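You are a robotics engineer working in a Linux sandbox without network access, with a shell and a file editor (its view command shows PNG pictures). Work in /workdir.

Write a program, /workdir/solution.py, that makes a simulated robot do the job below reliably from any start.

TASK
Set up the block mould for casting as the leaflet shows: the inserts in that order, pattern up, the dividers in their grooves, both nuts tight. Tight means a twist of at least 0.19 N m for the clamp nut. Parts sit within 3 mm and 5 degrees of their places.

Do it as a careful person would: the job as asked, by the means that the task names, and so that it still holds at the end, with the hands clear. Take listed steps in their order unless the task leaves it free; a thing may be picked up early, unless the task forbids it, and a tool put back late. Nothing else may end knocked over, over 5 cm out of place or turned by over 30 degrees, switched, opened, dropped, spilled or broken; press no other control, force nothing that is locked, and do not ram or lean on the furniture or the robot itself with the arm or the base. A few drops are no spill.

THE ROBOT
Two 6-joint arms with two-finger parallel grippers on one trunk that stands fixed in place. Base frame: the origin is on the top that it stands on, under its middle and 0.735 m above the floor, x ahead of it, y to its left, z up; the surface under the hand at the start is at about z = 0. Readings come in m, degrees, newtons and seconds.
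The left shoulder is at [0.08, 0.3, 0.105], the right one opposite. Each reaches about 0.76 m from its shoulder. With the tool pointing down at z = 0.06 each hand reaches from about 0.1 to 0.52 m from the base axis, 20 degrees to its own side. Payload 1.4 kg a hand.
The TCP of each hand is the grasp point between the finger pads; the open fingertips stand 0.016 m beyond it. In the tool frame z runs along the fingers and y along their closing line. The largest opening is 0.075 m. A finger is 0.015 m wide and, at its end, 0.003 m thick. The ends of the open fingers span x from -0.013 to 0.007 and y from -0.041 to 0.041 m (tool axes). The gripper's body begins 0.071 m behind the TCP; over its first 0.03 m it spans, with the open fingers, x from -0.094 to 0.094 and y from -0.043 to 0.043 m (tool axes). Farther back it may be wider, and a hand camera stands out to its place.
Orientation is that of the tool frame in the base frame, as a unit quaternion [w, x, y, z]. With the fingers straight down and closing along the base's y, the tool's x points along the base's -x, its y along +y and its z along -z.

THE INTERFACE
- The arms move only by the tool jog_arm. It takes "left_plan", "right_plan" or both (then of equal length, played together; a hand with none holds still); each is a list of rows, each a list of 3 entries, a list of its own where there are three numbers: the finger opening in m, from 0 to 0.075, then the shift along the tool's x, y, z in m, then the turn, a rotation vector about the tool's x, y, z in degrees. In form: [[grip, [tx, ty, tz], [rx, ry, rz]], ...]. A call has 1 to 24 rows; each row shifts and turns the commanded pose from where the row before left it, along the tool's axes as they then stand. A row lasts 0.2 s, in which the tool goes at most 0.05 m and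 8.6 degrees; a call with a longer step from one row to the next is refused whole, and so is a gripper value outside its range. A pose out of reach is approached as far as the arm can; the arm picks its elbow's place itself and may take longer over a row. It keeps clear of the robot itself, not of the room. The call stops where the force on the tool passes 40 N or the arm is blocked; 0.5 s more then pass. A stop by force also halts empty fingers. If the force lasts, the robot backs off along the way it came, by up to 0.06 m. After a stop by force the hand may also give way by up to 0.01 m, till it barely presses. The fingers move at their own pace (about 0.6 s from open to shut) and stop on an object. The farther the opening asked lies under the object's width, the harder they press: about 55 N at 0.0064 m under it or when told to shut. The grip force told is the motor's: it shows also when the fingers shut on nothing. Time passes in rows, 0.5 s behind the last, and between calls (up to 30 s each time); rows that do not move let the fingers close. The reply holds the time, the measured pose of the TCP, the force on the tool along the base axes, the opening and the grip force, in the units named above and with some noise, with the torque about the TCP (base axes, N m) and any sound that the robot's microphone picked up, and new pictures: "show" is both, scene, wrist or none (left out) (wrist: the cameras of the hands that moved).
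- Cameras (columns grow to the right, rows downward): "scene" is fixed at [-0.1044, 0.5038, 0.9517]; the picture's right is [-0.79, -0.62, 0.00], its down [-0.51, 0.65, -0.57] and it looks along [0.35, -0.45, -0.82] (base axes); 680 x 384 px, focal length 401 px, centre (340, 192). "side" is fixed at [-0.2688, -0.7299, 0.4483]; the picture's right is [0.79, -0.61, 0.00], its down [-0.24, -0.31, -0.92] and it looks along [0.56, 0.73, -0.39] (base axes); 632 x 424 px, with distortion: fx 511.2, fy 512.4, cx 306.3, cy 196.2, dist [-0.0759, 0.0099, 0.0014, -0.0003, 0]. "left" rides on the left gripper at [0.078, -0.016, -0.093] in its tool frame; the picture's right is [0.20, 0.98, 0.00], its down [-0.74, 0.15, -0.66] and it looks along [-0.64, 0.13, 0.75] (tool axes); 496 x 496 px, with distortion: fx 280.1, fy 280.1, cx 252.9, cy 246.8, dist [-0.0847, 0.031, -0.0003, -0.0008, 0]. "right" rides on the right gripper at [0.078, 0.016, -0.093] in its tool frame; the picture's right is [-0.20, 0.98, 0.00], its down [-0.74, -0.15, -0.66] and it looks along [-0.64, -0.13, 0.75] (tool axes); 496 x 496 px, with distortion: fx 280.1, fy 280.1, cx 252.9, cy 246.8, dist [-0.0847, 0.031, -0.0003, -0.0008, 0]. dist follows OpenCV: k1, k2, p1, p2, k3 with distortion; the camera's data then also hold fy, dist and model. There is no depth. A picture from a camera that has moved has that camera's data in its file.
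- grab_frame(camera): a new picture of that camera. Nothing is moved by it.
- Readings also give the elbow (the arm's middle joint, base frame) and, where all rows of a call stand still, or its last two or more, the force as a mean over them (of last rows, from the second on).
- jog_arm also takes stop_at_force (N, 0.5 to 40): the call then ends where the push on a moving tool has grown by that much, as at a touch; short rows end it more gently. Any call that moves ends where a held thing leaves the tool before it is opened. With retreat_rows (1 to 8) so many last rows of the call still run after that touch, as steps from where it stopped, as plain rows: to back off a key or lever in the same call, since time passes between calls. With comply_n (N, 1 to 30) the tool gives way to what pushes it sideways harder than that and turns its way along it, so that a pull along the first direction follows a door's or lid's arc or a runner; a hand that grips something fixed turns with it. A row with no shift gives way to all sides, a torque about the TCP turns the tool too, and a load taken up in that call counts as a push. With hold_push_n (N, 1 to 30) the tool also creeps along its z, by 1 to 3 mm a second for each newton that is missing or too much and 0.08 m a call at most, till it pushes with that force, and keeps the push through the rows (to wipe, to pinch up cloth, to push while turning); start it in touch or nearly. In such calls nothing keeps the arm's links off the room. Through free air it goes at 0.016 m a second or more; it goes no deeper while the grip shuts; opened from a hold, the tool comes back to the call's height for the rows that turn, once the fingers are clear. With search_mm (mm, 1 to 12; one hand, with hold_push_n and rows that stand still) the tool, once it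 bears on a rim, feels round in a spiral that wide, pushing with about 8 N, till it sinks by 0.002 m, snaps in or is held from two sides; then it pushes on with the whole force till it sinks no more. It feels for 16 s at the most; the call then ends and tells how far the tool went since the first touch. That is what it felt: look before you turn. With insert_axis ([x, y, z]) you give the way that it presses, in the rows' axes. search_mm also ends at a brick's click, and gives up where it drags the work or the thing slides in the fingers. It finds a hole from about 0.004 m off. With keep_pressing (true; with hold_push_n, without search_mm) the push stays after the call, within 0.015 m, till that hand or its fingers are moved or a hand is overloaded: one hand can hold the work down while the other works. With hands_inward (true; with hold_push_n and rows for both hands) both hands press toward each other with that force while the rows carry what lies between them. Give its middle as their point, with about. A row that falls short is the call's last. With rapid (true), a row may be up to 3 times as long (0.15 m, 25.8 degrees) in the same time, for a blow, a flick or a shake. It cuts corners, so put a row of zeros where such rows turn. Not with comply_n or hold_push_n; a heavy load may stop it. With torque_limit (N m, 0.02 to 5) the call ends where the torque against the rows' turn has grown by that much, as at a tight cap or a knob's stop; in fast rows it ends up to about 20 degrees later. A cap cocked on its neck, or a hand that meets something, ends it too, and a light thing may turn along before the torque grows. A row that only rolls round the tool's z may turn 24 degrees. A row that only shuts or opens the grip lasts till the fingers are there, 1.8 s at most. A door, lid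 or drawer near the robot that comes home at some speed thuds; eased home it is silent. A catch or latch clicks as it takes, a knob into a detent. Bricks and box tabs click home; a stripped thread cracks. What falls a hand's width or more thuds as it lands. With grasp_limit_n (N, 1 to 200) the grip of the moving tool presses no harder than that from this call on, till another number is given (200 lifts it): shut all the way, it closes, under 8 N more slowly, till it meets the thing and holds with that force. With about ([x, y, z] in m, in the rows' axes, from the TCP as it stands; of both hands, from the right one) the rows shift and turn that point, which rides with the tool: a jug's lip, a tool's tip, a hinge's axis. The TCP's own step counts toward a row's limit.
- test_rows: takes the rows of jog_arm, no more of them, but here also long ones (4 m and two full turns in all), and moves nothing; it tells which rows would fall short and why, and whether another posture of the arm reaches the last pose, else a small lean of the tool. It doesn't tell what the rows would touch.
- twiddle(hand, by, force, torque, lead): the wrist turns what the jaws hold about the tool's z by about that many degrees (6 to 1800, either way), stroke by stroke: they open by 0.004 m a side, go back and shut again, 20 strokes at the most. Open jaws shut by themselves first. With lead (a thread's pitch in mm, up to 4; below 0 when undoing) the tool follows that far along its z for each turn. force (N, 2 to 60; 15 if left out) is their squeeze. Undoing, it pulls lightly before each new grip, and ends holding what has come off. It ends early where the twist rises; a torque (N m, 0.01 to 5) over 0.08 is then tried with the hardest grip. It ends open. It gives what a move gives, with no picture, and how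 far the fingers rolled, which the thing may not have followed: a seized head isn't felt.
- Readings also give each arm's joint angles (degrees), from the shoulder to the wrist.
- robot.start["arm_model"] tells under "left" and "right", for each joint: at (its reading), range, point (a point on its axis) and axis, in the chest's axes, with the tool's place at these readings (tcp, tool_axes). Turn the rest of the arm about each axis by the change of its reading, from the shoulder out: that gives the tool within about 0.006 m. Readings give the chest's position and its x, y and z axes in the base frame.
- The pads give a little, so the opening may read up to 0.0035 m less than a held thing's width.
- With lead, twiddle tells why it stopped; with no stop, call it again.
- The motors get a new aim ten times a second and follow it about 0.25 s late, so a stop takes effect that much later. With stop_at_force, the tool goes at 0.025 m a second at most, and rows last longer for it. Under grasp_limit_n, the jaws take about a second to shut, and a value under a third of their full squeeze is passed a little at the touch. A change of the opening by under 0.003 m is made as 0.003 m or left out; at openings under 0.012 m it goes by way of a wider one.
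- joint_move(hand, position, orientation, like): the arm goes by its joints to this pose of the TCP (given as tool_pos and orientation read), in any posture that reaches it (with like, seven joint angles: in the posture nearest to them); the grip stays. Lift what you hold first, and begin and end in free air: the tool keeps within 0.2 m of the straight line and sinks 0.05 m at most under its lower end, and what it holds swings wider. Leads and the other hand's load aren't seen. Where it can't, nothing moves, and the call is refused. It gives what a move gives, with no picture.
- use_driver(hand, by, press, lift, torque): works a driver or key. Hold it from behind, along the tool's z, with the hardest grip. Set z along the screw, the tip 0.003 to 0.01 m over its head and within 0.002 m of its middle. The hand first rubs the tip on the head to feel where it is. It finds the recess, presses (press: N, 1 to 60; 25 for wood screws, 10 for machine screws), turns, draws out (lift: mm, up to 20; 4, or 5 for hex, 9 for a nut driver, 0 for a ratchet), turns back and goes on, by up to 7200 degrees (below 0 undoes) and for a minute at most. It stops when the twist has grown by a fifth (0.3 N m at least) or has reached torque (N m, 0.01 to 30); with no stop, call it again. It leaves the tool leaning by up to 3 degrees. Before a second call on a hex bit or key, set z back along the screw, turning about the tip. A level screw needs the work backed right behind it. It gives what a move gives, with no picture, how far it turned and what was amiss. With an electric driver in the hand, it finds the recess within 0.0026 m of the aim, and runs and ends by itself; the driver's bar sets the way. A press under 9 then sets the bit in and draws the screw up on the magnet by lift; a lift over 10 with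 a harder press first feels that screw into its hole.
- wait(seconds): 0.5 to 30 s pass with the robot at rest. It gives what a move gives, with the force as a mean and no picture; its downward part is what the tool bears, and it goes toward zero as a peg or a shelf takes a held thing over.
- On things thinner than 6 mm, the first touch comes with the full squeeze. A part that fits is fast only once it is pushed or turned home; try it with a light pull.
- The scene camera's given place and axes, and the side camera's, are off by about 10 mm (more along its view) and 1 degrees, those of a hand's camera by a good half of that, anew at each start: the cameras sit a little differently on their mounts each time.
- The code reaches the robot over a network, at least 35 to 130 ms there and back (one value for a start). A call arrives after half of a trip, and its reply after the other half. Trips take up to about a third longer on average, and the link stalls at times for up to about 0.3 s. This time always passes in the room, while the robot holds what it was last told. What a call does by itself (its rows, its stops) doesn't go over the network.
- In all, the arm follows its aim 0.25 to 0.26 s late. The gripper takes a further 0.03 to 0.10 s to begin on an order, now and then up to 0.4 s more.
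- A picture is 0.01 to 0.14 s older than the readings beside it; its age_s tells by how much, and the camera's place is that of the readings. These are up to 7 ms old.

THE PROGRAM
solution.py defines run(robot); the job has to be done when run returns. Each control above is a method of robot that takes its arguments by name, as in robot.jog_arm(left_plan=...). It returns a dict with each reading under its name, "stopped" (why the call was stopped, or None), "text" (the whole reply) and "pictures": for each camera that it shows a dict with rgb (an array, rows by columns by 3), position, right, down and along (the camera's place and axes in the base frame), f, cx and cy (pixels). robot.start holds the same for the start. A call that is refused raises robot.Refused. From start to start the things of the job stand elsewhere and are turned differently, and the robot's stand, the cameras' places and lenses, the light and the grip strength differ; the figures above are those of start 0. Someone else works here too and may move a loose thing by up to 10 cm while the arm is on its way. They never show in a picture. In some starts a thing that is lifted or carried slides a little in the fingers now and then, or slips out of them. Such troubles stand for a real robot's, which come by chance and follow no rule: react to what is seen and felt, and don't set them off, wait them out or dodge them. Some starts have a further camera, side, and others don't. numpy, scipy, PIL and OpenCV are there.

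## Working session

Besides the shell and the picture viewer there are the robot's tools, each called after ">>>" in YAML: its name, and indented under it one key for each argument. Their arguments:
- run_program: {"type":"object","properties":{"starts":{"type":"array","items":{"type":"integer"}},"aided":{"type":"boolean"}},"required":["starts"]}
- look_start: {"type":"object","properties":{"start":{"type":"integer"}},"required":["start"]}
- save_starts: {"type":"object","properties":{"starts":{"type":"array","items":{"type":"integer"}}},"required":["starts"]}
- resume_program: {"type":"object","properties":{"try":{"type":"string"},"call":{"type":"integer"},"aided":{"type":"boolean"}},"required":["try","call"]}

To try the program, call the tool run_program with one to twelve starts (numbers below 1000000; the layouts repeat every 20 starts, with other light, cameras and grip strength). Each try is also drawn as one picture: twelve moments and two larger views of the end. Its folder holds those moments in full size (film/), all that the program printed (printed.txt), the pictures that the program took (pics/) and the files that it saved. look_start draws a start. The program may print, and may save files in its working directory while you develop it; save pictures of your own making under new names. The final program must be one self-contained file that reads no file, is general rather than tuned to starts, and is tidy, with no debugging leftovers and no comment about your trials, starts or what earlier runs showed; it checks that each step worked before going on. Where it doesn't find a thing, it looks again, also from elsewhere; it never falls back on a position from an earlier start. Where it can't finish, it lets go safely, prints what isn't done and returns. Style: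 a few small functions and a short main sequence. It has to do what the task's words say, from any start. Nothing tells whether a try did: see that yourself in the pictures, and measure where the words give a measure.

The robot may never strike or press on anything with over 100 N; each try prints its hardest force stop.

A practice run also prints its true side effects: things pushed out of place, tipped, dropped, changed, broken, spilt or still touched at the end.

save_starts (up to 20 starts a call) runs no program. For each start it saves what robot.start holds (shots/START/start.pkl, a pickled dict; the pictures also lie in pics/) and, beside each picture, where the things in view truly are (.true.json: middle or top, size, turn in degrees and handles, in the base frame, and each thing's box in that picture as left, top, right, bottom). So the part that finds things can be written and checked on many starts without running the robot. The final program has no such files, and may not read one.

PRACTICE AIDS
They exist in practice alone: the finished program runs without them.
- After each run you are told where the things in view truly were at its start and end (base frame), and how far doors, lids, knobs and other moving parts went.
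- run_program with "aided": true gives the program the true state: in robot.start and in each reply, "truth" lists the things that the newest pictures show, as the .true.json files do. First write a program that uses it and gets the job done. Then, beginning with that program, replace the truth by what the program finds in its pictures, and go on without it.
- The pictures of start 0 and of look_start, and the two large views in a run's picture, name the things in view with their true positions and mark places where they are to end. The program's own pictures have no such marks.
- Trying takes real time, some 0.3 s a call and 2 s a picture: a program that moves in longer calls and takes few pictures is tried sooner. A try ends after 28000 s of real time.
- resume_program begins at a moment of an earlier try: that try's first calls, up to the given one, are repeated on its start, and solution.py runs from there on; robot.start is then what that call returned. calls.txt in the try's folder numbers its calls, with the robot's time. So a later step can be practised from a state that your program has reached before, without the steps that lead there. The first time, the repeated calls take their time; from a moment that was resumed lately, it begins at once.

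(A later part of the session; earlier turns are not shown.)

```bash
cd /workdir; cat src/f_cell.py src/f_search.py
```

```text
# ---------------------------------------------------------------- the workplace

class Part:
    def __init__(self, kind, pose, fit=0.0):
        self.kind, self.pose, self.fit, self.placed = kind, pose, fit, False

    @property
    def shape(self):
        return self.kind.shape.at(self.pose)

    @property
    def middle(self):
        return (self.pose @ self.kind.middle)[:3, 3]


class Cell:
    """The two arms and all that is known of the things before them."""

    def __init__(self, robot):
        self.arms = [Arm(robot, side) for side in ("left", "right")]
        self.plate = self.board = self.working = self.hold = None
        self.parts, self.failures, self.phantoms, self.stands = [], [], [], []
        DEV.cell = self  #dev

    def spare(self, kind):
        return [part for part in self.parts if part.kind is kind and not part.placed]

    def missing(self, kind):
        return kind.count - sum(part.kind is kind for part in self.parts)

    def mould(self):
        return sum((part.shape for part in self.parts if part.placed), PLATE.at(self.plate))

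    def fixture(self):
        """What the cameras take their bearings from. Once work on the plate begins, it may shift on the board."""
        board = (SLAB + FITTINGS).at(self.board)
        return self.mould() + (board.bare() if any(part.placed for part in self.parts) else board)

    def loose(self, without=None):
        return sum((part.shape.bare() for part in self.parts if part is not without and not part.placed), Shape())

    def hiders(self, without=None):
        return self.fixture().bare() + self.loose(without)

    def furniture(self):
        """The table, the robot's mast and feet, and the space behind the board where the leaflet stands."""
        mast = np.mean([arm.stand - arm.foot for arm in self.arms], 0)
        shape = box((-300, 1000), (-900, 1100), (-50, 0), 500).bare() + drum(*mast / MM, (0, 300), 50).bare()
        for arm in self.arms:
            shape += drum(*arm.stand / MM, (0, 120), 36).bare()
        if self.plate is not None:
            corners = [(x, y, z) for x, z in ((222, -21), (345, 260), (500, 260), (500, -21)) for y in (-310, 230)]
            shape += solid(corners, 100).at(self.board)
        return shape

    def obstacles(self, without=None):
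        known = Shape() if self.plate is None else self.hiders(without)
        return self.furniture() + known

    def look(self, arm):
        """A picture; where it shows the mould well, the arm learns from it."""
        view = arm.picture()
        if self.plate is None or look_up(view.inside, view.pixels(carry(self.plate, PLATE.dots))).mean() < 0.3:
            return view
        for doubt in [spread(3, 3, 3, 1, 1, 1), spread(8, 8, 8, 2.5, 2.5, 2.5)][len(arm.sightings) < 3:]:
            match = Match(view, self.fixture(), arm.pose, doubt, self.loose())
            DEV.match(view, "fixture", match, self.fixture().at(match.motion), self.loose())  #dev
            if match.share > 0.5 and match.count > 80 and match.doubt[:3].max() < 1.5 * MM:
                view.move(inv(match.motion))
                arm.learn(view.camera)
                view.located = True
                break
        return view


def gap(shape, poses, obstacles):
    """The least distance between a shape at any of the poses and the obstacles."""
    least = 1.0
    reach = norm(shape.dots, axis=1).max() + 0.03
    for pose in np.reshape(poses, (-1, 4, 4)):
        near = obstacles.near(pose[:3, 3], reach)
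        least = min(least, near.distance(carry(pose, shape.dots)).min(), shape.distance(carry(inv(pose), near.dots)).min(initial=1))
    return least


# ---------------------------------------------------------------- travelling

def raised(arm, joints, body, height):
    """The joints for the hand lifted till all of it is above a height; it leans back where it has to."""
    pose = arm.pose_at(joints)
    swing = place_of(pose) @ turn("z", joints[0])
    leaned = swing @ turn("y", -np.arange(0, 45, 3)) @ inv(swing) @ pose
    rise = np.maximum(height - carry(leaned, body.dots)[..., 2].min(1), 0)
    options = arm.solve(shift(z=rise) @ leaned)
    return next((option for option in options if arm.margin(option) > 0), joints)


def travel(cell, arm, goal, held=None):
    """Moves to the joints, over the things on the board where the direct way is not clear."""
    if cell.working not in (None, arm):
        park(cell, cell.working)
    if cell.working is not arm:
        arm.command = None
    cell.working, body = arm, arm.body(max(arm.grip, arm.opening))
    if held:
        body += held.shape.bare().at(inv(arm.pose))
    obstacles, ways = cell.obstacles(held), []
    for height, drawn_in in ((-1, 0), (0.075, 0), (0.1, 0), (0.13, 0), (0.13, 25), (0.2, 25)):
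        ends = [raised(arm, joints, body, height) for joints in (arm.joints, goal)]
        middle = np.clip(np.mean(ends, 0) + np.multiply(drawn_in, [0, -1, 0.6, 0, 0, 0]), LOWEST, HIGHEST)
        count = int(np.abs(ends[1] - ends[0]).max() / 5) + 2
        path = np.r_[np.linspace(ends[0], middle, count), np.linspace(middle, ends[1], count)[1:]]
        ways.append((gap(body, arm.pose_at(path), obstacles), ends, middle))
        if ways[-1][0] > 14 * MM:
            break
    clearance, ends, middle = max(ways, key=lambda way: way[0])
    DEV.log("  travel", arm.side, len(ways), "clear %.0f" % (clearance * 1e3), goal)  #dev
    carried = inv(arm.pose) @ held.pose if held else None
    done = clearance > 2 * MM
    done = done and (np.allclose(ends[0], arm.joints, atol=0.1) or arm.glide(arm.pose_at(ends[0]), step=20 * MM))
    done = done and arm.follow([middle + arm.lag, ends[1] + arm.lag])
    done = done and (np.allclose(ends[1], goal, atol=0.1) or arm.glide(arm.pose_at(goal), step=15 * MM))
    if held:
        held.pose = arm.pose @ carried
    if not done:
        raise Trouble("the way is not clear")


def around(arm, swing, reach, height, yaw, pitch):
    """A hand pose by its bearing (outward is positive) and distance from the arm's foot."""
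    return shift(*arm.stand) @ turn("z", swing * arm.outward) @ shift(reach, 0, height) @ hand_down(yaw * arm.outward, pitch)


def park(cell, arm):
    arm.fix = np.eye(4)
    travel(cell, arm, arm.solve(around(arm, 50, 0.25, 0.2, 0, 15)))
    cell.working = None


def viewpoints(cell, arm, point, distance, yaws=(0, 30, -30, 60, -60, 90, -90)):
    """Reachable joints, the best first, from which the camera has a point in the free half of its picture."""
    bearing = yaw_of(point[:2] - arm.stand)
    body, obstacles = arm.body(WIDE_OPEN), cell.obstacles()
    for pitch, ahead in ((5, 22), (15, 22), (25, 25), (35, 28)):
        for yaw in yaws:
            hand = hand_down(bearing + yaw, pitch)
            eye = point - distance * (hand @ turn("y", -ahead))[:3, 2]
            pose = shift(*eye) @ hand @ inv(place_of(arm.plain_mount))
            if arm.margin(arm.solve(pose)) > 0 and gap(body, pose, obstacles) > 20 * MM:
                yield arm.solve(pose)


# ---------------------------------------------------------------- finding the mould and the loose parts

SURVEY = ([(swing, 0.34, 0.22, 0, 22) for swing in (-45, 0, 45)]
          + [(swing, 0.24, 0.16, -75, 10) for swing in (100, 60, 20, -20, -55)])
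OTHER_VIEWS = ([(swing, 0.3, 0.15, 0, 10) for swing in (70, 25, -20, -60)]
               + [(swing, 0.26, 0.15, 80, 10) for swing in (-85, -50, -10, 30, 70)])
FLOORS = np.r_[PLATE_TOP + np.array([48, 40, 14, 0]) * MM, BOARD_TOP, 0.0]


def patches(mask):
    """The pixels of each connected patch, the largest first."""
    count, labels = cv2.connectedComponents(cv2.morphologyEx(np.uint8(mask), cv2.MORPH_OPEN, np.ones((3, 3))))
    return sorted((np.argwhere(labels == label)[:, ::-1] for label in range(1, count)), key=len, reverse=True)


def plate_in(view, mould):
    """The pose of the mould's base plate, found by its orange strip, or None."""
    matches = []
    for pixels in patches(cv2.morphologyEx(view.tint(BROWN), cv2.MORPH_CLOSE, np.ones((5, 5))) * view.free)[:5]:
        middle, sides, yaw = cv2.minAreaRect(np.float32(view.points_at(pixels, PLATE_TOP)[:, :2]))
        if not (0.17 < max(sides) < 0.35 and min(sides) < 0.11 and norm(middle - view.eye[:2]) < 0.5):
            continue
        for side in np.array([0, 180]) + 90 * (sides[0] > sides[1]):
            guess = shift(*middle, PLATE_TOP) @ turn("z", yaw + side) @ shift(74 * MM - min(sides) / 2)
            for doubt in (spread(8, 8, 20, 3, 3, 3), spread(4, 4, 8, 1.5, 1.5, 1.5)):
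                match = Match(view, mould.at(guess), place_of(guess) @ inv(place_of(view.camera)) @ view.camera, doubt)
                guess = match.motion @ guess
            DEV.match(view, "plate", match, mould.at(guess), Shape())  #dev
            matches.append((match.share * min(1, match.count / 200), guess))
    fit, pose = max(matches, key=lambda entry: entry[0], default=(0, None))
    return pose if fit > 0.65 else None


def go_and_look(cell, arm, joints):
    """A picture from a posture, or None where the arm cannot get there."""
    try:
        if arm.margin(joints) < 0:
            return None
        arm.grip, arm.fix = WIDE_OPEN, np.eye(4)
        travel(cell, arm, joints)
    except Trouble:
        return None
    arm.mount_known = arm.mount_known or arm.find_mount()
    return cell.look(arm)


def views_of(cell, arm, point, ways):
    """For each distance and choice of yaws, the joints for the best view of a point."""
    for distance, yaws in ways:
        yield from itertools.islice(viewpoints(cell, arm, np.asarray(point), distance, yaws), 1)


def sight_plate(cell, arm):
    """Looks over the table till a picture shows the base plate."""
    aims, mould = ([], PLATE) if cell.plate is None else ([cell.plate[:3, 3]], cell.mould().at(inv(cell.plate)))
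    aims += [(x, y * arm.outward, 0) for x in (0.33, 0.45, 0.22) for y in (0.08, -0.08, 0.24)]
    for aim in aims:
        for joints in views_of(cell, arm, aim, [(0.33, (0, 20, -20)), (0.3, (40, -40))]):
            view = go_and_look(cell, arm, joints)
            seen = view and (cell.plate if view.located else plate_in(view, mould))
            if seen is not None:
                return view, seen
    raise Trouble("the mould base was not found")


def nearest_arm(cell, point):
    """The arm to look at a point with; the one at work is favoured."""
    return min(cell.arms, key=lambda arm: norm(point[:2] - arm.stand) - 0.15 * (arm is cell.working))


def level(pose):
    return shift(*pose[:2, 3], PLATE_TOP) @ turn("z", yaw_of(pose[:, 0]))


def find_mould_again(cell):
    """Follows the mould if it has been moved."""
    motion = level(sight_plate(cell, nearest_arm(cell, cell.plate[:3, 3]))[1]) @ inv(cell.plate)
    DEV.log("MOULD", to_step(inv(cell.plate) @ motion @ cell.plate) * U)  #dev
    cell.plate = motion @ cell.plate
    for part in cell.parts:
        part.pose = motion @ part.pose if part.placed else part.pose


def take_bearings(cell, arm):
    """Looks at the base plate from several sides to learn the arm's errors and the colour of grey."""
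    view, seen = sight_plate(cell, arm)
    if cell.plate is None:
        cell.board = cell.plate = level(seen)
    arm.sightings = []
    arm.learn(cell.plate @ inv(seen) @ view.camera)
    bare = carry(seen, np.array([(55, y, 0) for y in range(-110, 111, 10)]) * MM)
    arm.grey = arm.grey + np.clip(np.median(look_up(view.chroma, view.pixels(bare)), 0), -0.08, 0.08)
    ways = [(0.26, (0, 20, -20)), (0.24, (55, 35, 20)), (0.19, (0, 20, -20)), (0.24, (-55, -35, -20))]
    for joints in views_of(cell, arm, cell.plate[:3, 3], ways):
        go_and_look(cell, arm, joints)
    DEV.log("BEARINGS", arm.side, len(arm.sightings), arm.mount_known, arm.errors[:6], arm.errors[12:] * 1e3, arm.grey)  #dev


def guesses(view, kind, tint, middle):
    """For each way the part can lie and each quarter turn, the pose that best fills a patch of its colour."""
    random = np.random.default_rng(0)
    soft = np.where(view.free, cv2.GaussianBlur(tint, None, 1.5), np.float32(0.45))
    dots = kind.shape.dots[random.permutation(len(kind.shape.dots))[:60]]
    found = []
    for rest, quarter in itertools.product(kind.rests, QUARTERS):
        best = np.array([[*middle[:2], quarter]])
        for width in (1, 0.4, 0.15):
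            tries = np.resize(best, (400, 3)) + width * random.uniform(-1, 1, (400, 3)) * [kind.length / 3, kind.length / 3, 45]
            poses = shift(*tries.T[:2], middle[2]) @ turn("z", tries[:, 2]) @ rest
            score = look_up(soft, view.pixels(carry(poses, dots))).mean(1)
            best = tries[np.argsort(-score)[:5]]
        found.append((score.max(), poses[score.argmax()]))
    top = max(score for score, _ in found)
    return [pose for score, pose in found if score > max(0.4, top - 0.15)]


def by_colour(cell, view, kind):
    """The loose parts of a kind that a picture shows, as (pose, fit)."""
    tint, hiders, size = view.tint(kind.colours) * view.free, cell.fixture().bare(), np.sort(np.ptp(kind.shape.dots, axis=0))
    tint[view.covered_by(carry(cell.plate, STRIP.dots), 3)] = 0
    doubts = [(1.5, 1.5, 2.5)] if kind.length > 0.1 else [(2, 2, 10), (9, 9, 10)]
    for _ in range(6):
        for pixels in patches(tint)[:1]:
            spots = view.points_at(pixels.mean(0), FLOORS[:, None] + kind.middle[2, 3]) - kind.middle[2, 3] * UP
            spot, fits = next(iter(spots[hiders.distance(spots - MM * UP) < 0]), spots[-1]), []
            distance, before_leaflet = norm(spot - view.eye), (inv(cell.board) @ shift(*spot))[0, 3] < 0.24
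            if len(pixels) * (distance / view.focal) ** 2 > 0.2 * size[0] * size[2] and distance < 0.5 and before_leaflet:
                fits = [measure(view, kind, pose, spread(3, 3, 3, *angles), hiders)
                        for pose, angles in zip(guesses(view, kind, tint, spot), itertools.cycle(doubts))]
            pose, fit = max(fits, key=lambda entry: entry[1], default=(None, 0))
            if fit > 0.45:
                tint[view.covered_by(carry(pose, kind.shape.dots), 3)] = 0
                yield pose, fit
            else:
                tint[tuple(pixels.T[::-1])] = 0


def in_rack(cell, view, kind):
    """The dividers that a picture shows in the slots of the rack or where one was set down, as (pose, fit)."""
    slots = np.array([*cell.board @ shift(RACK_X * MM, np.multiply(RACK_Y, MM), -12 * MM), *cell.stands])
    for index, slot in enumerate(slots):
        if norm(slot[:3, 3] - view.eye) < 0.45 and look_up(view.free, view.pixels(carry(slot, kind.shape.dots))).mean() > 0.9:
            others = sum((kind.shape.bare().at(other) for other in np.delete(slots, index, 0)), cell.fixture().bare())
            pose, fit = measure(view, kind, slot, spread(5, 5, 2, 1, 1, 1.5), others)
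            if fit > 0.6:
                yield pose, fit


def take_in(cell, view, kind):
    """Adds what a picture shows to the known parts; of two sightings of one part the better stays."""
    for pose, fit in (by_colour if kind.colours else in_rack)(cell, view, kind):
        seen = Part(kind, pose, fit - 0.5 * norm(pose[:3, 3] - view.eye))
        fit -= 0.06 * sum(norm(seen.middle - middle) < 25 * MM for other, middle in cell.phantoms if other == kind.name)
        if fit < (0.72 if cell.mould().distance(seen.middle) < 10 * MM else 0.45):
            continue
        same = [part for part in cell.parts if part.kind is kind and part.shape.distance(seen.middle) < 14 * MM]
        DEV.log("  seen v%d" % view.n, kind.name, "%.2f %.2f" % (fit, seen.fit), "tilt %.0f" % tilt_of(pose), len(same), DEV.true(seen))  #dev
        if all(not part.placed and part.fit < seen.fit for part in same):
            cell.parts = [part for part in cell.parts if part not in same] + [seen]
    for part in sorted(cell.spare(kind), key=lambda part: part.fit)[:max(0, -cell.missing(kind))]:
        cell.parts.remove(part)


def survey(cell, arm, kinds, stops):
    for joints in stops:
        view = go_and_look(cell, arm, joints)
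        for kind in kinds if view else ():
            take_in(cell, view, kind)


def search(cell, kind, near=None):
    """Looks for the missing parts of a kind: round a point first, then everywhere."""
    arms, stops = cell.arms, []
    if near is not None:
        arm, ways = nearest_arm(cell, near), [(0.26, (0, 25, -25)), (0.26, (60, 40, 80)), (0.26, (-60, -40, -80))]
        arms, stops = sorted(arms, key=lambda other: other is not arm), [(arm, joints) for joints in views_of(cell, arm, near, ways)]
    for arm in arms:
        postures = [arm.solve(around(arm, *stop)) for stop in SURVEY + OTHER_VIEWS]
        if near is not None:
            postures.sort(key=lambda joints: norm(carry(arm.pose_at(joints), np.array([[-0.02, 0, 0.17]])) - near))
        stops += [(arm, joints) for joints in postures]
    for arm, joints in stops:
        if cell.missing(kind):
            survey(cell, arm, [kind], [joints])
    if not cell.spare(kind) and cell.phantoms:
        cell.phantoms = []
        search(cell, kind, near)
    if not cell.spare(kind):
        raise Trouble("no %s was found" % kind.name)


def find_again(cell, part):
    cell.parts = [other for other in cell.parts if other is not part]
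    search(cell, part.kind, part.middle)
```

```bash
cd /workdir; cat src/g_plan.py src/h_act.py
```

```text
# ---------------------------------------------------------------- choosing a grasp

ROOM_TO_GRASP, ROOM_TO_RELEASE = 18 * MM, 2.5 * MM
DETOUR, SAME_GRASP = 12, spread(25, 25, 25, 20, 20, 20)
Move = collections.namedtuple("Move", "arm grasp target direct")
BULGES = np.array([(x, y, z) for x, z in ((-94, -60), (100, -100)) for y in (-40, 40)]) * MM


def grounded(cell, part):
    """The measured pose of a part, raised out of the table and the board where it has sunk in."""
    poses = shift(z=np.arange(16) * MM) @ part.pose
    depths = (cell.furniture() + SLAB.at(cell.board)).distance(carry(poses, part.kind.shape.dots)).min(1)
    return poses[np.argmax(depths > -MM)]


def strain(arm, poses, lift):
    """How hard hand poses, and the way straight up from them, are on the arm; infinite out of reach."""
    margin = np.minimum(arm.margin(arm.solve(poses)), arm.margin(arm.solve(shift(z=lift) @ poses)))
    off_the_floor = carry(poses, BULGES)[..., 2].min(-1) > 4 * MM
    return np.where((margin > 3) & off_the_floor, 6 / np.maximum(margin, 3), np.inf)


def crowding(arm, pose, opening, obstacles, least=0.3 * MM):
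    """How near the hand comes to things at a pose and on the way down to it; infinite where it would touch."""
    room = gap(arm.body(opening), shift(z=np.array([0, 12, 30]) * MM) @ pose, obstacles)
    return np.inf if room < least else 3 * max(0.0, 1 - room / (7 * MM)) + 2 * max(0.0, -room / MM)


def taking(cell, kind, poses, wanted=True):
    """The cost of grasping a part at poses, by arm and grasp; infinite for those that are not wanted."""
    wanted = np.broadcast_to(wanted, (len(cell.arms), len(kind.grasps)))
    costs = np.full(poses.shape[:-2] + wanted.shape, np.inf)
    for a, arm in enumerate(cell.arms):
        costs[..., a, wanted[a]] = strain(arm, poses[..., None, :, :] @ kind.grasps[wanted[a]], 40 * MM)
    return costs


def seating(cell, kind, goal):
    """The cost of holding a part at its goal, by twin of the goal, arm and grasp."""
    hands, awkward = goal @ kind.twins[:, None] @ kind.grasps, np.where(kind.awkward < TOO_AWKWARD, kind.awkward, np.inf)
    return np.stack([strain(arm, hands, kind.sink + 14 * MM) + awkward for arm in cell.arms], -2)


def mishaps(cell, arm, hand):
    """What it costs that a hand pose is close to the robot's body, or like one that failed before."""
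    failed = sum(side == arm.side and norm(to_step(inv(other) @ hand) / SAME_GRASP) < 1 for side, other in cell.failures)
    return 4 * failed + (0 if arm.gets_to(hand, 6 * MM) else 4 if arm.gets_to(hand, -3 * MM) else np.inf)


def best_move(cell, part, costs, targets, least=0.3 * MM):
    """Of the cheapest carries (by target, arm and grasp), the one that also leaves the hand most room."""
    kind, best = part.kind, (np.inf, None, None, None)
    at_start, at_end, picks, tries = cell.obstacles(), cell.obstacles(part), {}, 0
    for t, a, g in zip(*np.unravel_index(np.argsort(costs, axis=None), costs.shape)):
        if costs[t, a, g] + 0.7 >= best[0] or tries > 400:
            break
        arm, grasp = cell.arms[a], kind.grasps[g]
        if (a, g) not in picks:
            picks[a, g] = max(crowding(arm, part.pose @ grasp, kind.width + ROOM_TO_GRASP, at_start, least),
                              crowding(arm, part.pose @ grasp, kind.width, at_end, least))
            picks[a, g] += mishaps(cell, arm, part.pose @ grasp) if costs[t, a, g] + picks[a, g] < best[0] else 0
        cost = costs[t, a, g] + picks[a, g]
        if cost < best[0]:
            cost, tries = cost + crowding(arm, targets[t] @ grasp, kind.width + ROOM_TO_RELEASE, at_end), tries + 1
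        if cost < best[0] and arm.gets_to(targets[t] @ grasp, 6 * MM):
            best = cost, arm, grasp, targets[t]
    return best


def direct_move(cell, part, goal):
    return best_move(cell, part, taking(cell, part.kind, part.pose) + seating(cell, part.kind, goal), goal @ part.kind.twins)


def detour(cell, part, goal=None, away_from=None, least=0.3 * MM):
    """The best carry to a free place on the board from which a goal can be reached. A nut rights itself there."""
    kind, taken = part.kind, cell.loose(part) + PLATE.at(cell.plate) + FITTINGS.at(cell.board)
    first, costs, targets = taking(cell, kind, part.pose), [], []
    last = np.broadcast_to(kind.awkward, first.shape) if goal is None else seating(cell, kind, goal).min(0)
    for x, y, yaw in itertools.product(range(-120, 161, 40), range(-360, 361, 60), range(0, 360, 30)):
        spot = cell.board @ shift(x * MM, y * MM, -12 * MM) @ turn("z", yaw)
        footprint = carry(spot, carry(kind.rests[0], kind.shape.dots[::3]) * [1, 1, 0])
        on_board = SLAB.distance(carry(inv(cell.board), footprint) - 4 * MM * UP).max() < 0
        out_of_the_way = away_from is None or norm(footprint - away_from.middle, axis=1).min() > 0.16
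        if on_board and out_of_the_way and taken.distance(footprint + 4 * MM * UP).min() > 22 * MM:
            onward = (taking(cell, kind, spot @ kind.rests[0], last < np.inf) + last).min()
            for lean in (0, 22, -22, 90) if kind is NUT and tilt_of(part.pose) > 30 else (0,):
                targets.append(spot @ kind.leaning(lean))
                there = taking(cell, kind, targets[-1], first < np.inf)
                costs.append(first + there + kind.awkward / 2 + onward + DETOUR * (lean == 90))
    return best_move(cell, part, np.reshape(costs, (-1,) + first.shape), targets, least)


def plans(cell, parts, goal):
    """What can be done, the best first: seat a part, move it, move its nearest neighbour away, or squeeze past that."""
    yield from ((part, True, direct_move(cell, part, goal)) for part in parts)
    yield from ((part, False, detour(cell, part, goal)) for part in parts)
    for part in parts:
        others = [other for other in cell.parts if other is not part and not other.placed]
        other = min(others, key=lambda other: norm(other.shape.dots - part.middle, axis=1).min(), default=None)
        if other and norm(other.shape.dots - part.middle, axis=1).min() < 0.12:
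            other.pose = grounded(cell, other)
            yield other, False, detour(cell, other, away_from=part)
    yield from ((part, False, detour(cell, part, goal, least=-7 * MM)) for part in parts)


def choose(cell, kind, goals):
    """A part and a move for the first of the goals; if possible, such that the other parts fit the other goals."""
    parts = cell.spare(kind)
    for part in parts:
        part.pose = grounded(cell, part)
    costs = [[min(DETOUR, (taking(cell, kind, part.pose) + seating(cell, kind, goal)).min()) for part in parts]
             for goal in goals[:len(parts)]]
    parts.insert(0, parts.pop(linear_sum_assignment(costs)[1][0]))
    for part, direct, (_, arm, grasp, target) in plans(cell, parts, goals[0]):
        if arm:
            return part, Move(arm, grasp, target, direct)
    return parts[0], None


# ---------------------------------------------------------------- a part in the hand

THREAD_BEGINS = 6.5 * MM
TIPS = np.array([[0, -0.02, 0.016], [0, 0.02, 0.016]])


class Hold:
    """A part between the fingers. The pads leave it free only to slide along them and to pivot."""

    def __init__(self, cell, arm, part, grasp):
        self.cell, self.arm, self.part, self.tries = cell, arm, part, 0
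        self.grasp = grasp @ FINGERTIP @ turn("x", np.degrees(np.arcsin(grasp[2, 1]))) @ inv(FINGERTIP)
        self.in_hand = self.squared(inv(arm.pose) @ part.pose)
        self.expected, self.origin = [self.in_hand], (arm.joints, self.in_hand)

    def squared(self, in_hand):
        return from_step(to_step(in_hand @ self.grasp) * [1, 0, 1, 0, 1, 0]) @ inv(self.grasp)

    @property
    def pose(self):
        self.part.pose = self.arm.pose @ self.in_hand
        return self.part.pose

    def hand_for(self, poses):
        return poses @ inv(self.in_hand)

    @property
    def firm(self):
        return self.arm.grip == 0 and -4.5 * MM < self.arm.opening - self.part.kind.width < 2 * MM

    def check(self, moved=True):
        if not self.firm:
            raise Trouble("the %s is not in the fingers" % self.part.kind.name)
        if not moved:
            raise Trouble("the arm was stopped")

    def glance(self, touched=False):
        """Measures where the part is, in the hand and against the mould. That it has slid takes a clearly better fit."""
        arm, kind, squash = self.arm, self.part.kind, np.eye(4)
        self.part.pose, view = self.pose, self.cell.look(arm)
        if kind in INSERTS:
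            closing = self.in_hand[1, :3]
            squash[:3, :3] += ((arm.opening + 0.7 * MM) / kind.width - 1) * np.outer(closing, closing)
        starts = [(in_hand, 1.2, 4 if touched else 1.2) for in_hand in self.expected] + [(self.expected[-1], 5, 7)]
        fits = [measure(view, kind, arm.pose @ in_hand @ squash, spread(slide, 0.25, slide * 0.7, 0.3, pivot, 0.3),
                        self.cell.hiders(self.part), arm.pose @ PADS) for in_hand, slide, pivot in starts]
        best = np.argmax([fit * 0.9 ** index for index, (_, fit) in enumerate(fits)])
        self.in_hand = inv(arm.pose) @ fits[best][0] @ inv(squash)
        if best or touched:
            self.expected[min(best, 1):] = [self.squared(self.in_hand)]
        self.pose  #dev
        DEV.log("   held fit %.2f %.2f" % (fits[best][1], fits[-1][1]), "v%d" % view.n, "b%d/%d" % (best, len(fits)), int(view.located), to_step(self.in_hand @ self.grasp) * U, DEV.true(self.part))  #dev
        return view

    def carry_to(self, pose):
        self.part.pose = self.pose
        travel(self.cell, self.arm, self.arm.reach(self.hand_for(pose)), self.part)
        self.check()

    def align(self, pose, tolerance):
        """Brings the part, by eye, to a pose in free air."""
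        dots = self.part.kind.shape.dots
        for _ in range(4):
            if not self.glance().located and not self.glance().located:
                raise Trouble("the mould is not where it was")
            points, hand = carry(self.in_hand, dots[dots[:, 2] < MM]), self.hand_for(pose)
            miss = self.arm.miss(hand, points, 0.3)
            DEV.log("  off", to_step(inv(pose) @ self.pose) * U, miss * 1e3)  #dev
            if miss < 1.3 * tolerance:
                break
            if miss > 3 * MM:
                self.arm.glide(hand)
            self.arm.settle(hand, points, tolerance, 2, 0.3)
            self.check()

    def height(self, target):
        return (inv(target) @ self.pose)[2, 3]

    def work_down(self, target, sway, until=0.0):
        """Sways the part down toward the target in short pushes. False where it is stuck above it."""
        stuck = 0
        while stuck < 4:
            before = self.height(target)
            push = (6 + 3 * stuck) * MM
            ends = shift(z=np.array([before, before - push])) @ self.hand_for(target)
            self.check(self.arm.shimmy(ends, shift(z=before) @ target, sway * (1 + 0.4 * stuck), push / 7.5))
            after = self.height(target)
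            DEV.log("   down", stuck, to_step(inv(target) @ self.pose) * U, self.arm.reply[self.arm.side + "_contact_force"])  #dev
            stuck = stuck + 1 if before - after < 2 * MM else 0
            if after < until - 4 * MM or stuck and after < until + 4 * MM:
                return True
        return False

    def let_go(self):
        arm = self.arm
        arm.relax()
        self.part.pose = self.pose
        arm.set_grip(min(self.part.kind.width + 12 * MM, 54 * MM))
        arm.rise(35 * MM)

    def set_down(self, target):
        thin, over = self.part.kind is DIVIDER, shift(z=22 * MM) @ target
        self.carry_to(over)
        self.arm.settle(self.hand_for(over), TIPS, (1 if thin else 4) * MM, 3, 0.3)
        self.work_down(target, spread(0, 1.2 * thin, 0, 0, 0, 0), until=-2 * MM)
        self.let_go()

    def put_back(self):
        self.set_down(self.arm.pose_at(self.origin[0]) @ self.origin[1])


def remeasure(view, part, doubts, hiders):
    pose, fit = max((measure(view, part.kind, part.pose, doubt, hiders) for doubt in doubts), key=lambda entry: entry[1])
    return at_best_depth(view, NUT, pose, hiders) if part.kind is NUT else (pose, fit)


def inspect(cell, arm, part, close):
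    """Measures a part from above, or once more from close by. False if it lies quite otherwise than was thought."""
    kind, view, before = part.kind, cell.look(arm), part.pose
    tilt = 0.7 if kind.length > 0.055 else 5
    doubts = [spread(2, 2, 1.5, tilt / 2, tilt / 2, 1)] if close else [spread(s, s, 2.5, tilt, tilt, 2.5) for s in (3, 8)]
    pose, fit = remeasure(view, part, doubts, cell.hiders(part))
    rivals = [entry for entry in (by_colour(cell, view, kind) if kind.colours and not close else ())
              if kind.shape.at(entry[0]).distance(part.middle) < 12 * MM]
    rival, rival_fit = max(rivals, key=lambda entry: entry[1], default=(None, 0))
    DEV.log("  %s v%d fit %.2f" % ("pick" if close else "inspect", view.n, fit), np.array([entry[1] for entry in rivals]), "tilt %.0f" % tilt_of(pose), (to_step(inv(part.pose) @ pose) * U).round(), DEV.true(Part(kind, pose)))  #dev
    if max(fit, rival_fit) < 0.5:
        raise Trouble("the %s is not where it was" % kind.name)
    part.pose = pose if fit > rival_fit - 0.06 else rival
    return part.pose is pose and not turned_round(before, pose)


def pick(cell, arm, part, grasp):
    """Takes a part and lifts it. None if a close look calls for another grasp."""
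    kind = part.kind

    def above(clearance):
        hand = part.pose @ grasp
        return shift(z=part.shape.dots[:, 2].max() + clearance - (hand @ FINGERTIP)[2, 3]) @ hand

    arm.grip, arm.fix = kind.width + ROOM_TO_GRASP, np.eye(4)
    travel(cell, arm, arm.reach(above(26 * MM)))
    if not inspect(cell, arm, part, close=False):
        return None
    arm.glide(above(8 * MM))
    arm.settle(above(8 * MM), TIPS, 4.5 * MM, 2)
    if not inspect(cell, arm, part, close=True):
        return None
    target = part.pose @ grasp
    if arm.miss(above(8 * MM), TIPS, 0) > 3 * MM:
        arm.glide(above(8 * MM))
    if arm.glide(target):
        arm.settle(target, TIPS, 1.8 * MM, 2)
    if 4 * MM < arm.miss(target, TIPS) < 8 * MM:
        arm.settle(target, TIPS, 3 * MM, 2)
    if arm.miss(target, TIPS) > 5 * MM:
        raise Trouble("the fingers met something")
    hold = cell.hold = Hold(cell, arm, part, grasp)
    arm.set_grip(0.0, grasp_limit_n=kind.squeeze)
    DEV.log("  closed %.1f" % (arm.opening * 1e3), arm.reply[arm.side + "_gripper_force"], to_step(hold.in_hand @ grasp) * U)  #dev
    hold.check()
    hold.check(arm.rise(25 * MM))
    hold.glance()
    return hold


# ---------------------------------------------------------------- seating the parts

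NUDGES = shift(*np.transpose([(0, 0), (-1.7, 0), (0, -1.7), (0, 1.7), (1.7, 0), (-3, 0)]) * MM)  # the aims, try by try


def tipped(corner, x, y, z, about_x, about_y):
    """A part tipped about a bottom corner, so that this is lowest, and shifted; all in millimetres and degrees."""
    pivot = shift(*np.multiply(corner, MM))
    return pivot @ shift(x * MM, y * MM, z * MM) @ turn("y", about_y) @ turn("x", -about_x) @ inv(pivot)


def seat_insert(hold, goal, target):
    """Dips one corner into the pocket, slides it against both walls and lays the insert flat."""
    stages = (-2, 9, 3.5), (-2, 0, 3.5), (4, -1, 3.5), (4, -3, 0), (1, -5 - hold.tries, 0)
    over, *way = (goal @ tipped((24.5, 24.5, 0), aside, aside, z, tilt, tilt) @ inv(goal) @ target for aside, z, tilt in stages)
    hold.align(over, 1.3 * MM)
    hold.check(hold.arm.glide(*hold.hand_for(np.array(way)), step=2 * MM))
    hold.glance(touched=True)
    return hold.height(target) < 2.2 * MM


def seat_on_posts(hold, goal, target):
    """Threads a rail or a bar on its stud and posts. A rail is kept outward, clear of the inserts."""
    sink, sway = hold.part.kind.sink, spread(1.3, 1.3, 0, 0, 0, 0.6)
    aim, outward = NUDGES[hold.tries] @ target, shift(2.5 * MM) @ turn("y", -1.2) if hold.part.kind is RAIL else SAME
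    hold.align(shift(z=sink + 6 * MM) @ aim, 1 * MM)
    return hold.work_down(aim, sway, until=sink - 12 * MM) and hold.work_down(target @ outward, spread(0.7, 0.7, 0, 0, 0.4, 0.3))


def seat_divider(hold, goal, target):
    """Dips the corner next to the camera between the rails, sways it into its groove and tips the other end in."""
    near = goal if (inv(goal) @ hold.hand_for(target))[0, 0] > 0 else goal @ HALF_TURN
    over, dipped, slid, level, sunk = (near @ tipped((30, 0, 0), x, 0, z, 0, tilt) @ inv(near) @ target
                                       for x, z, tilt in ((-7, 46, 9), (-5, 32, 9), (4, 32, 9), (3.5, 31, 0), (2, 26, 0)))
    hold.align(over, 1 * MM)
    corner, arm = near @ shift(30 * MM, 0, 40 * MM), hold.arm
    sway = spread(0, 2.3 + 0.6 * hold.tries, 0, 0, 0, 0)
    hold.check(arm.shimmy(hold.hand_for(np.array([over, dipped])), corner, sway, 1 * MM))
    DEV.log("   dipped", to_step(inv(dipped @ shift(30 * MM * np.sign((inv(near) @ target)[0, 0]))) @ hold.pose @ shift(30 * MM * np.sign((inv(near) @ target)[0, 0]))) * U, arm.reply[arm.side + "_contact_force"])  #dev
    hold.check(arm.shimmy(hold.hand_for(np.array([dipped, slid])), corner, sway, 0.4 * MM))
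    DEV.log("   slid", to_step(inv(slid @ shift(30 * MM * np.sign((inv(near) @ target)[0, 0]))) @ hold.pose @ shift(30 * MM * np.sign((inv(near) @ target)[0, 0]))) * U, arm.reply[arm.side + "_contact_force"])  #dev
    hold.check(arm.shimmy(hold.hand_for(np.array([slid, level, sunk])), corner, spread(0, 1, 0, 0, 0, 1.5 + 0.5 * hold.tries), 0.8 * MM))
    hold.glance(touched=True)
    DEV.log("  sunk", DEV.true(hold.part, target))  #dev
    return hold.height(target) < 36 * MM and hold.work_down(target, spread(0.5, 1, 0, 0, 0.5, 0.5))


def seat_nut(hold, goal, target):
    """Slips the nut over the end of its stud, as far as the thread begins."""
    aim = NUDGES[hold.tries] @ target
    hold.align(shift(z=NUT.sink + 4 * MM) @ aim, 0.8 * MM)
    hold.work_down(aim, spread(0.8, 0.8, 0, 0, 0, 0), until=THREAD_BEGINS)
    caught = hold.height(target) > THREAD_BEGINS - 4 * MM
    hold.glance(touched=True)
    DEV.log("  nut", caught, to_step(inv(target) @ hold.pose) * U)  #dev
    return caught and hold.height(target) < THREAD_BEGINS + 3 * MM and norm((hold.pose - target)[:2, 3]) < 4 * MM


def seat(hold, goal, target):
    kind = hold.part.kind
    method = {RAIL: seat_on_posts, BAR: seat_on_posts, DIVIDER: seat_divider, NUT: seat_nut}.get(kind, seat_insert)
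    over = shift(z=kind.sink + 13 * MM) @ target
    hold.carry_to(over)
    for hold.tries in range(len(NUDGES)):
        if method(hold, goal, target):
            return hold.let_go()
        DEV.log("RETRY", kind.name, DEV.true(hold.part, target))  #dev
        hold.check(hold.arm.glide(hold.hand_for(over), step=5 * MM))
        hold.glance(touched=True)
    raise Trouble("the %s does not go in" % kind.name)


def confirm(cell, arm, part, target, least=0.35):
    """Looks whether a part that was let go sits in its place."""
    kind, view, hiders = part.kind, cell.look(arm), cell.hiders(part)
    target = shift(z=THREAD_BEGINS) @ target if kind is NUT else target
    level, level_fit = measure(view, kind, target, spread(0.6, 0.6, 0.3, 0.05, 0.05, 0.4), hiders)
    part.pose, fit = measure(view, kind, target, spread(1, 1, 2 + kind.sink / MM / 8, 2, 2, 1), hiders)
    proud = carry(inv(target) @ part.pose, kind.shape.dots)[:, 2] - kind.shape.dots[:, 2]
    DEV.log("RESULT", kind.name, "v%d %.2f %.2f proud %.1f" % (view.n, level_fit, fit, proud.max() * 1e3), to_step(inv(target) @ part.pose) * U, DEV.true(part, target))  #dev
    if max(fit, level_fit) < least or turned_round(target, level):
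        raise Trouble("the %s is not in its place" % kind.name)
    part.placed = proud.max() < (1.6 if kind in INSERTS else 7) * MM or level_fit > fit - 0.02
    if part.placed:
        part.pose = level if kind in (RAIL, BAR) else target
```

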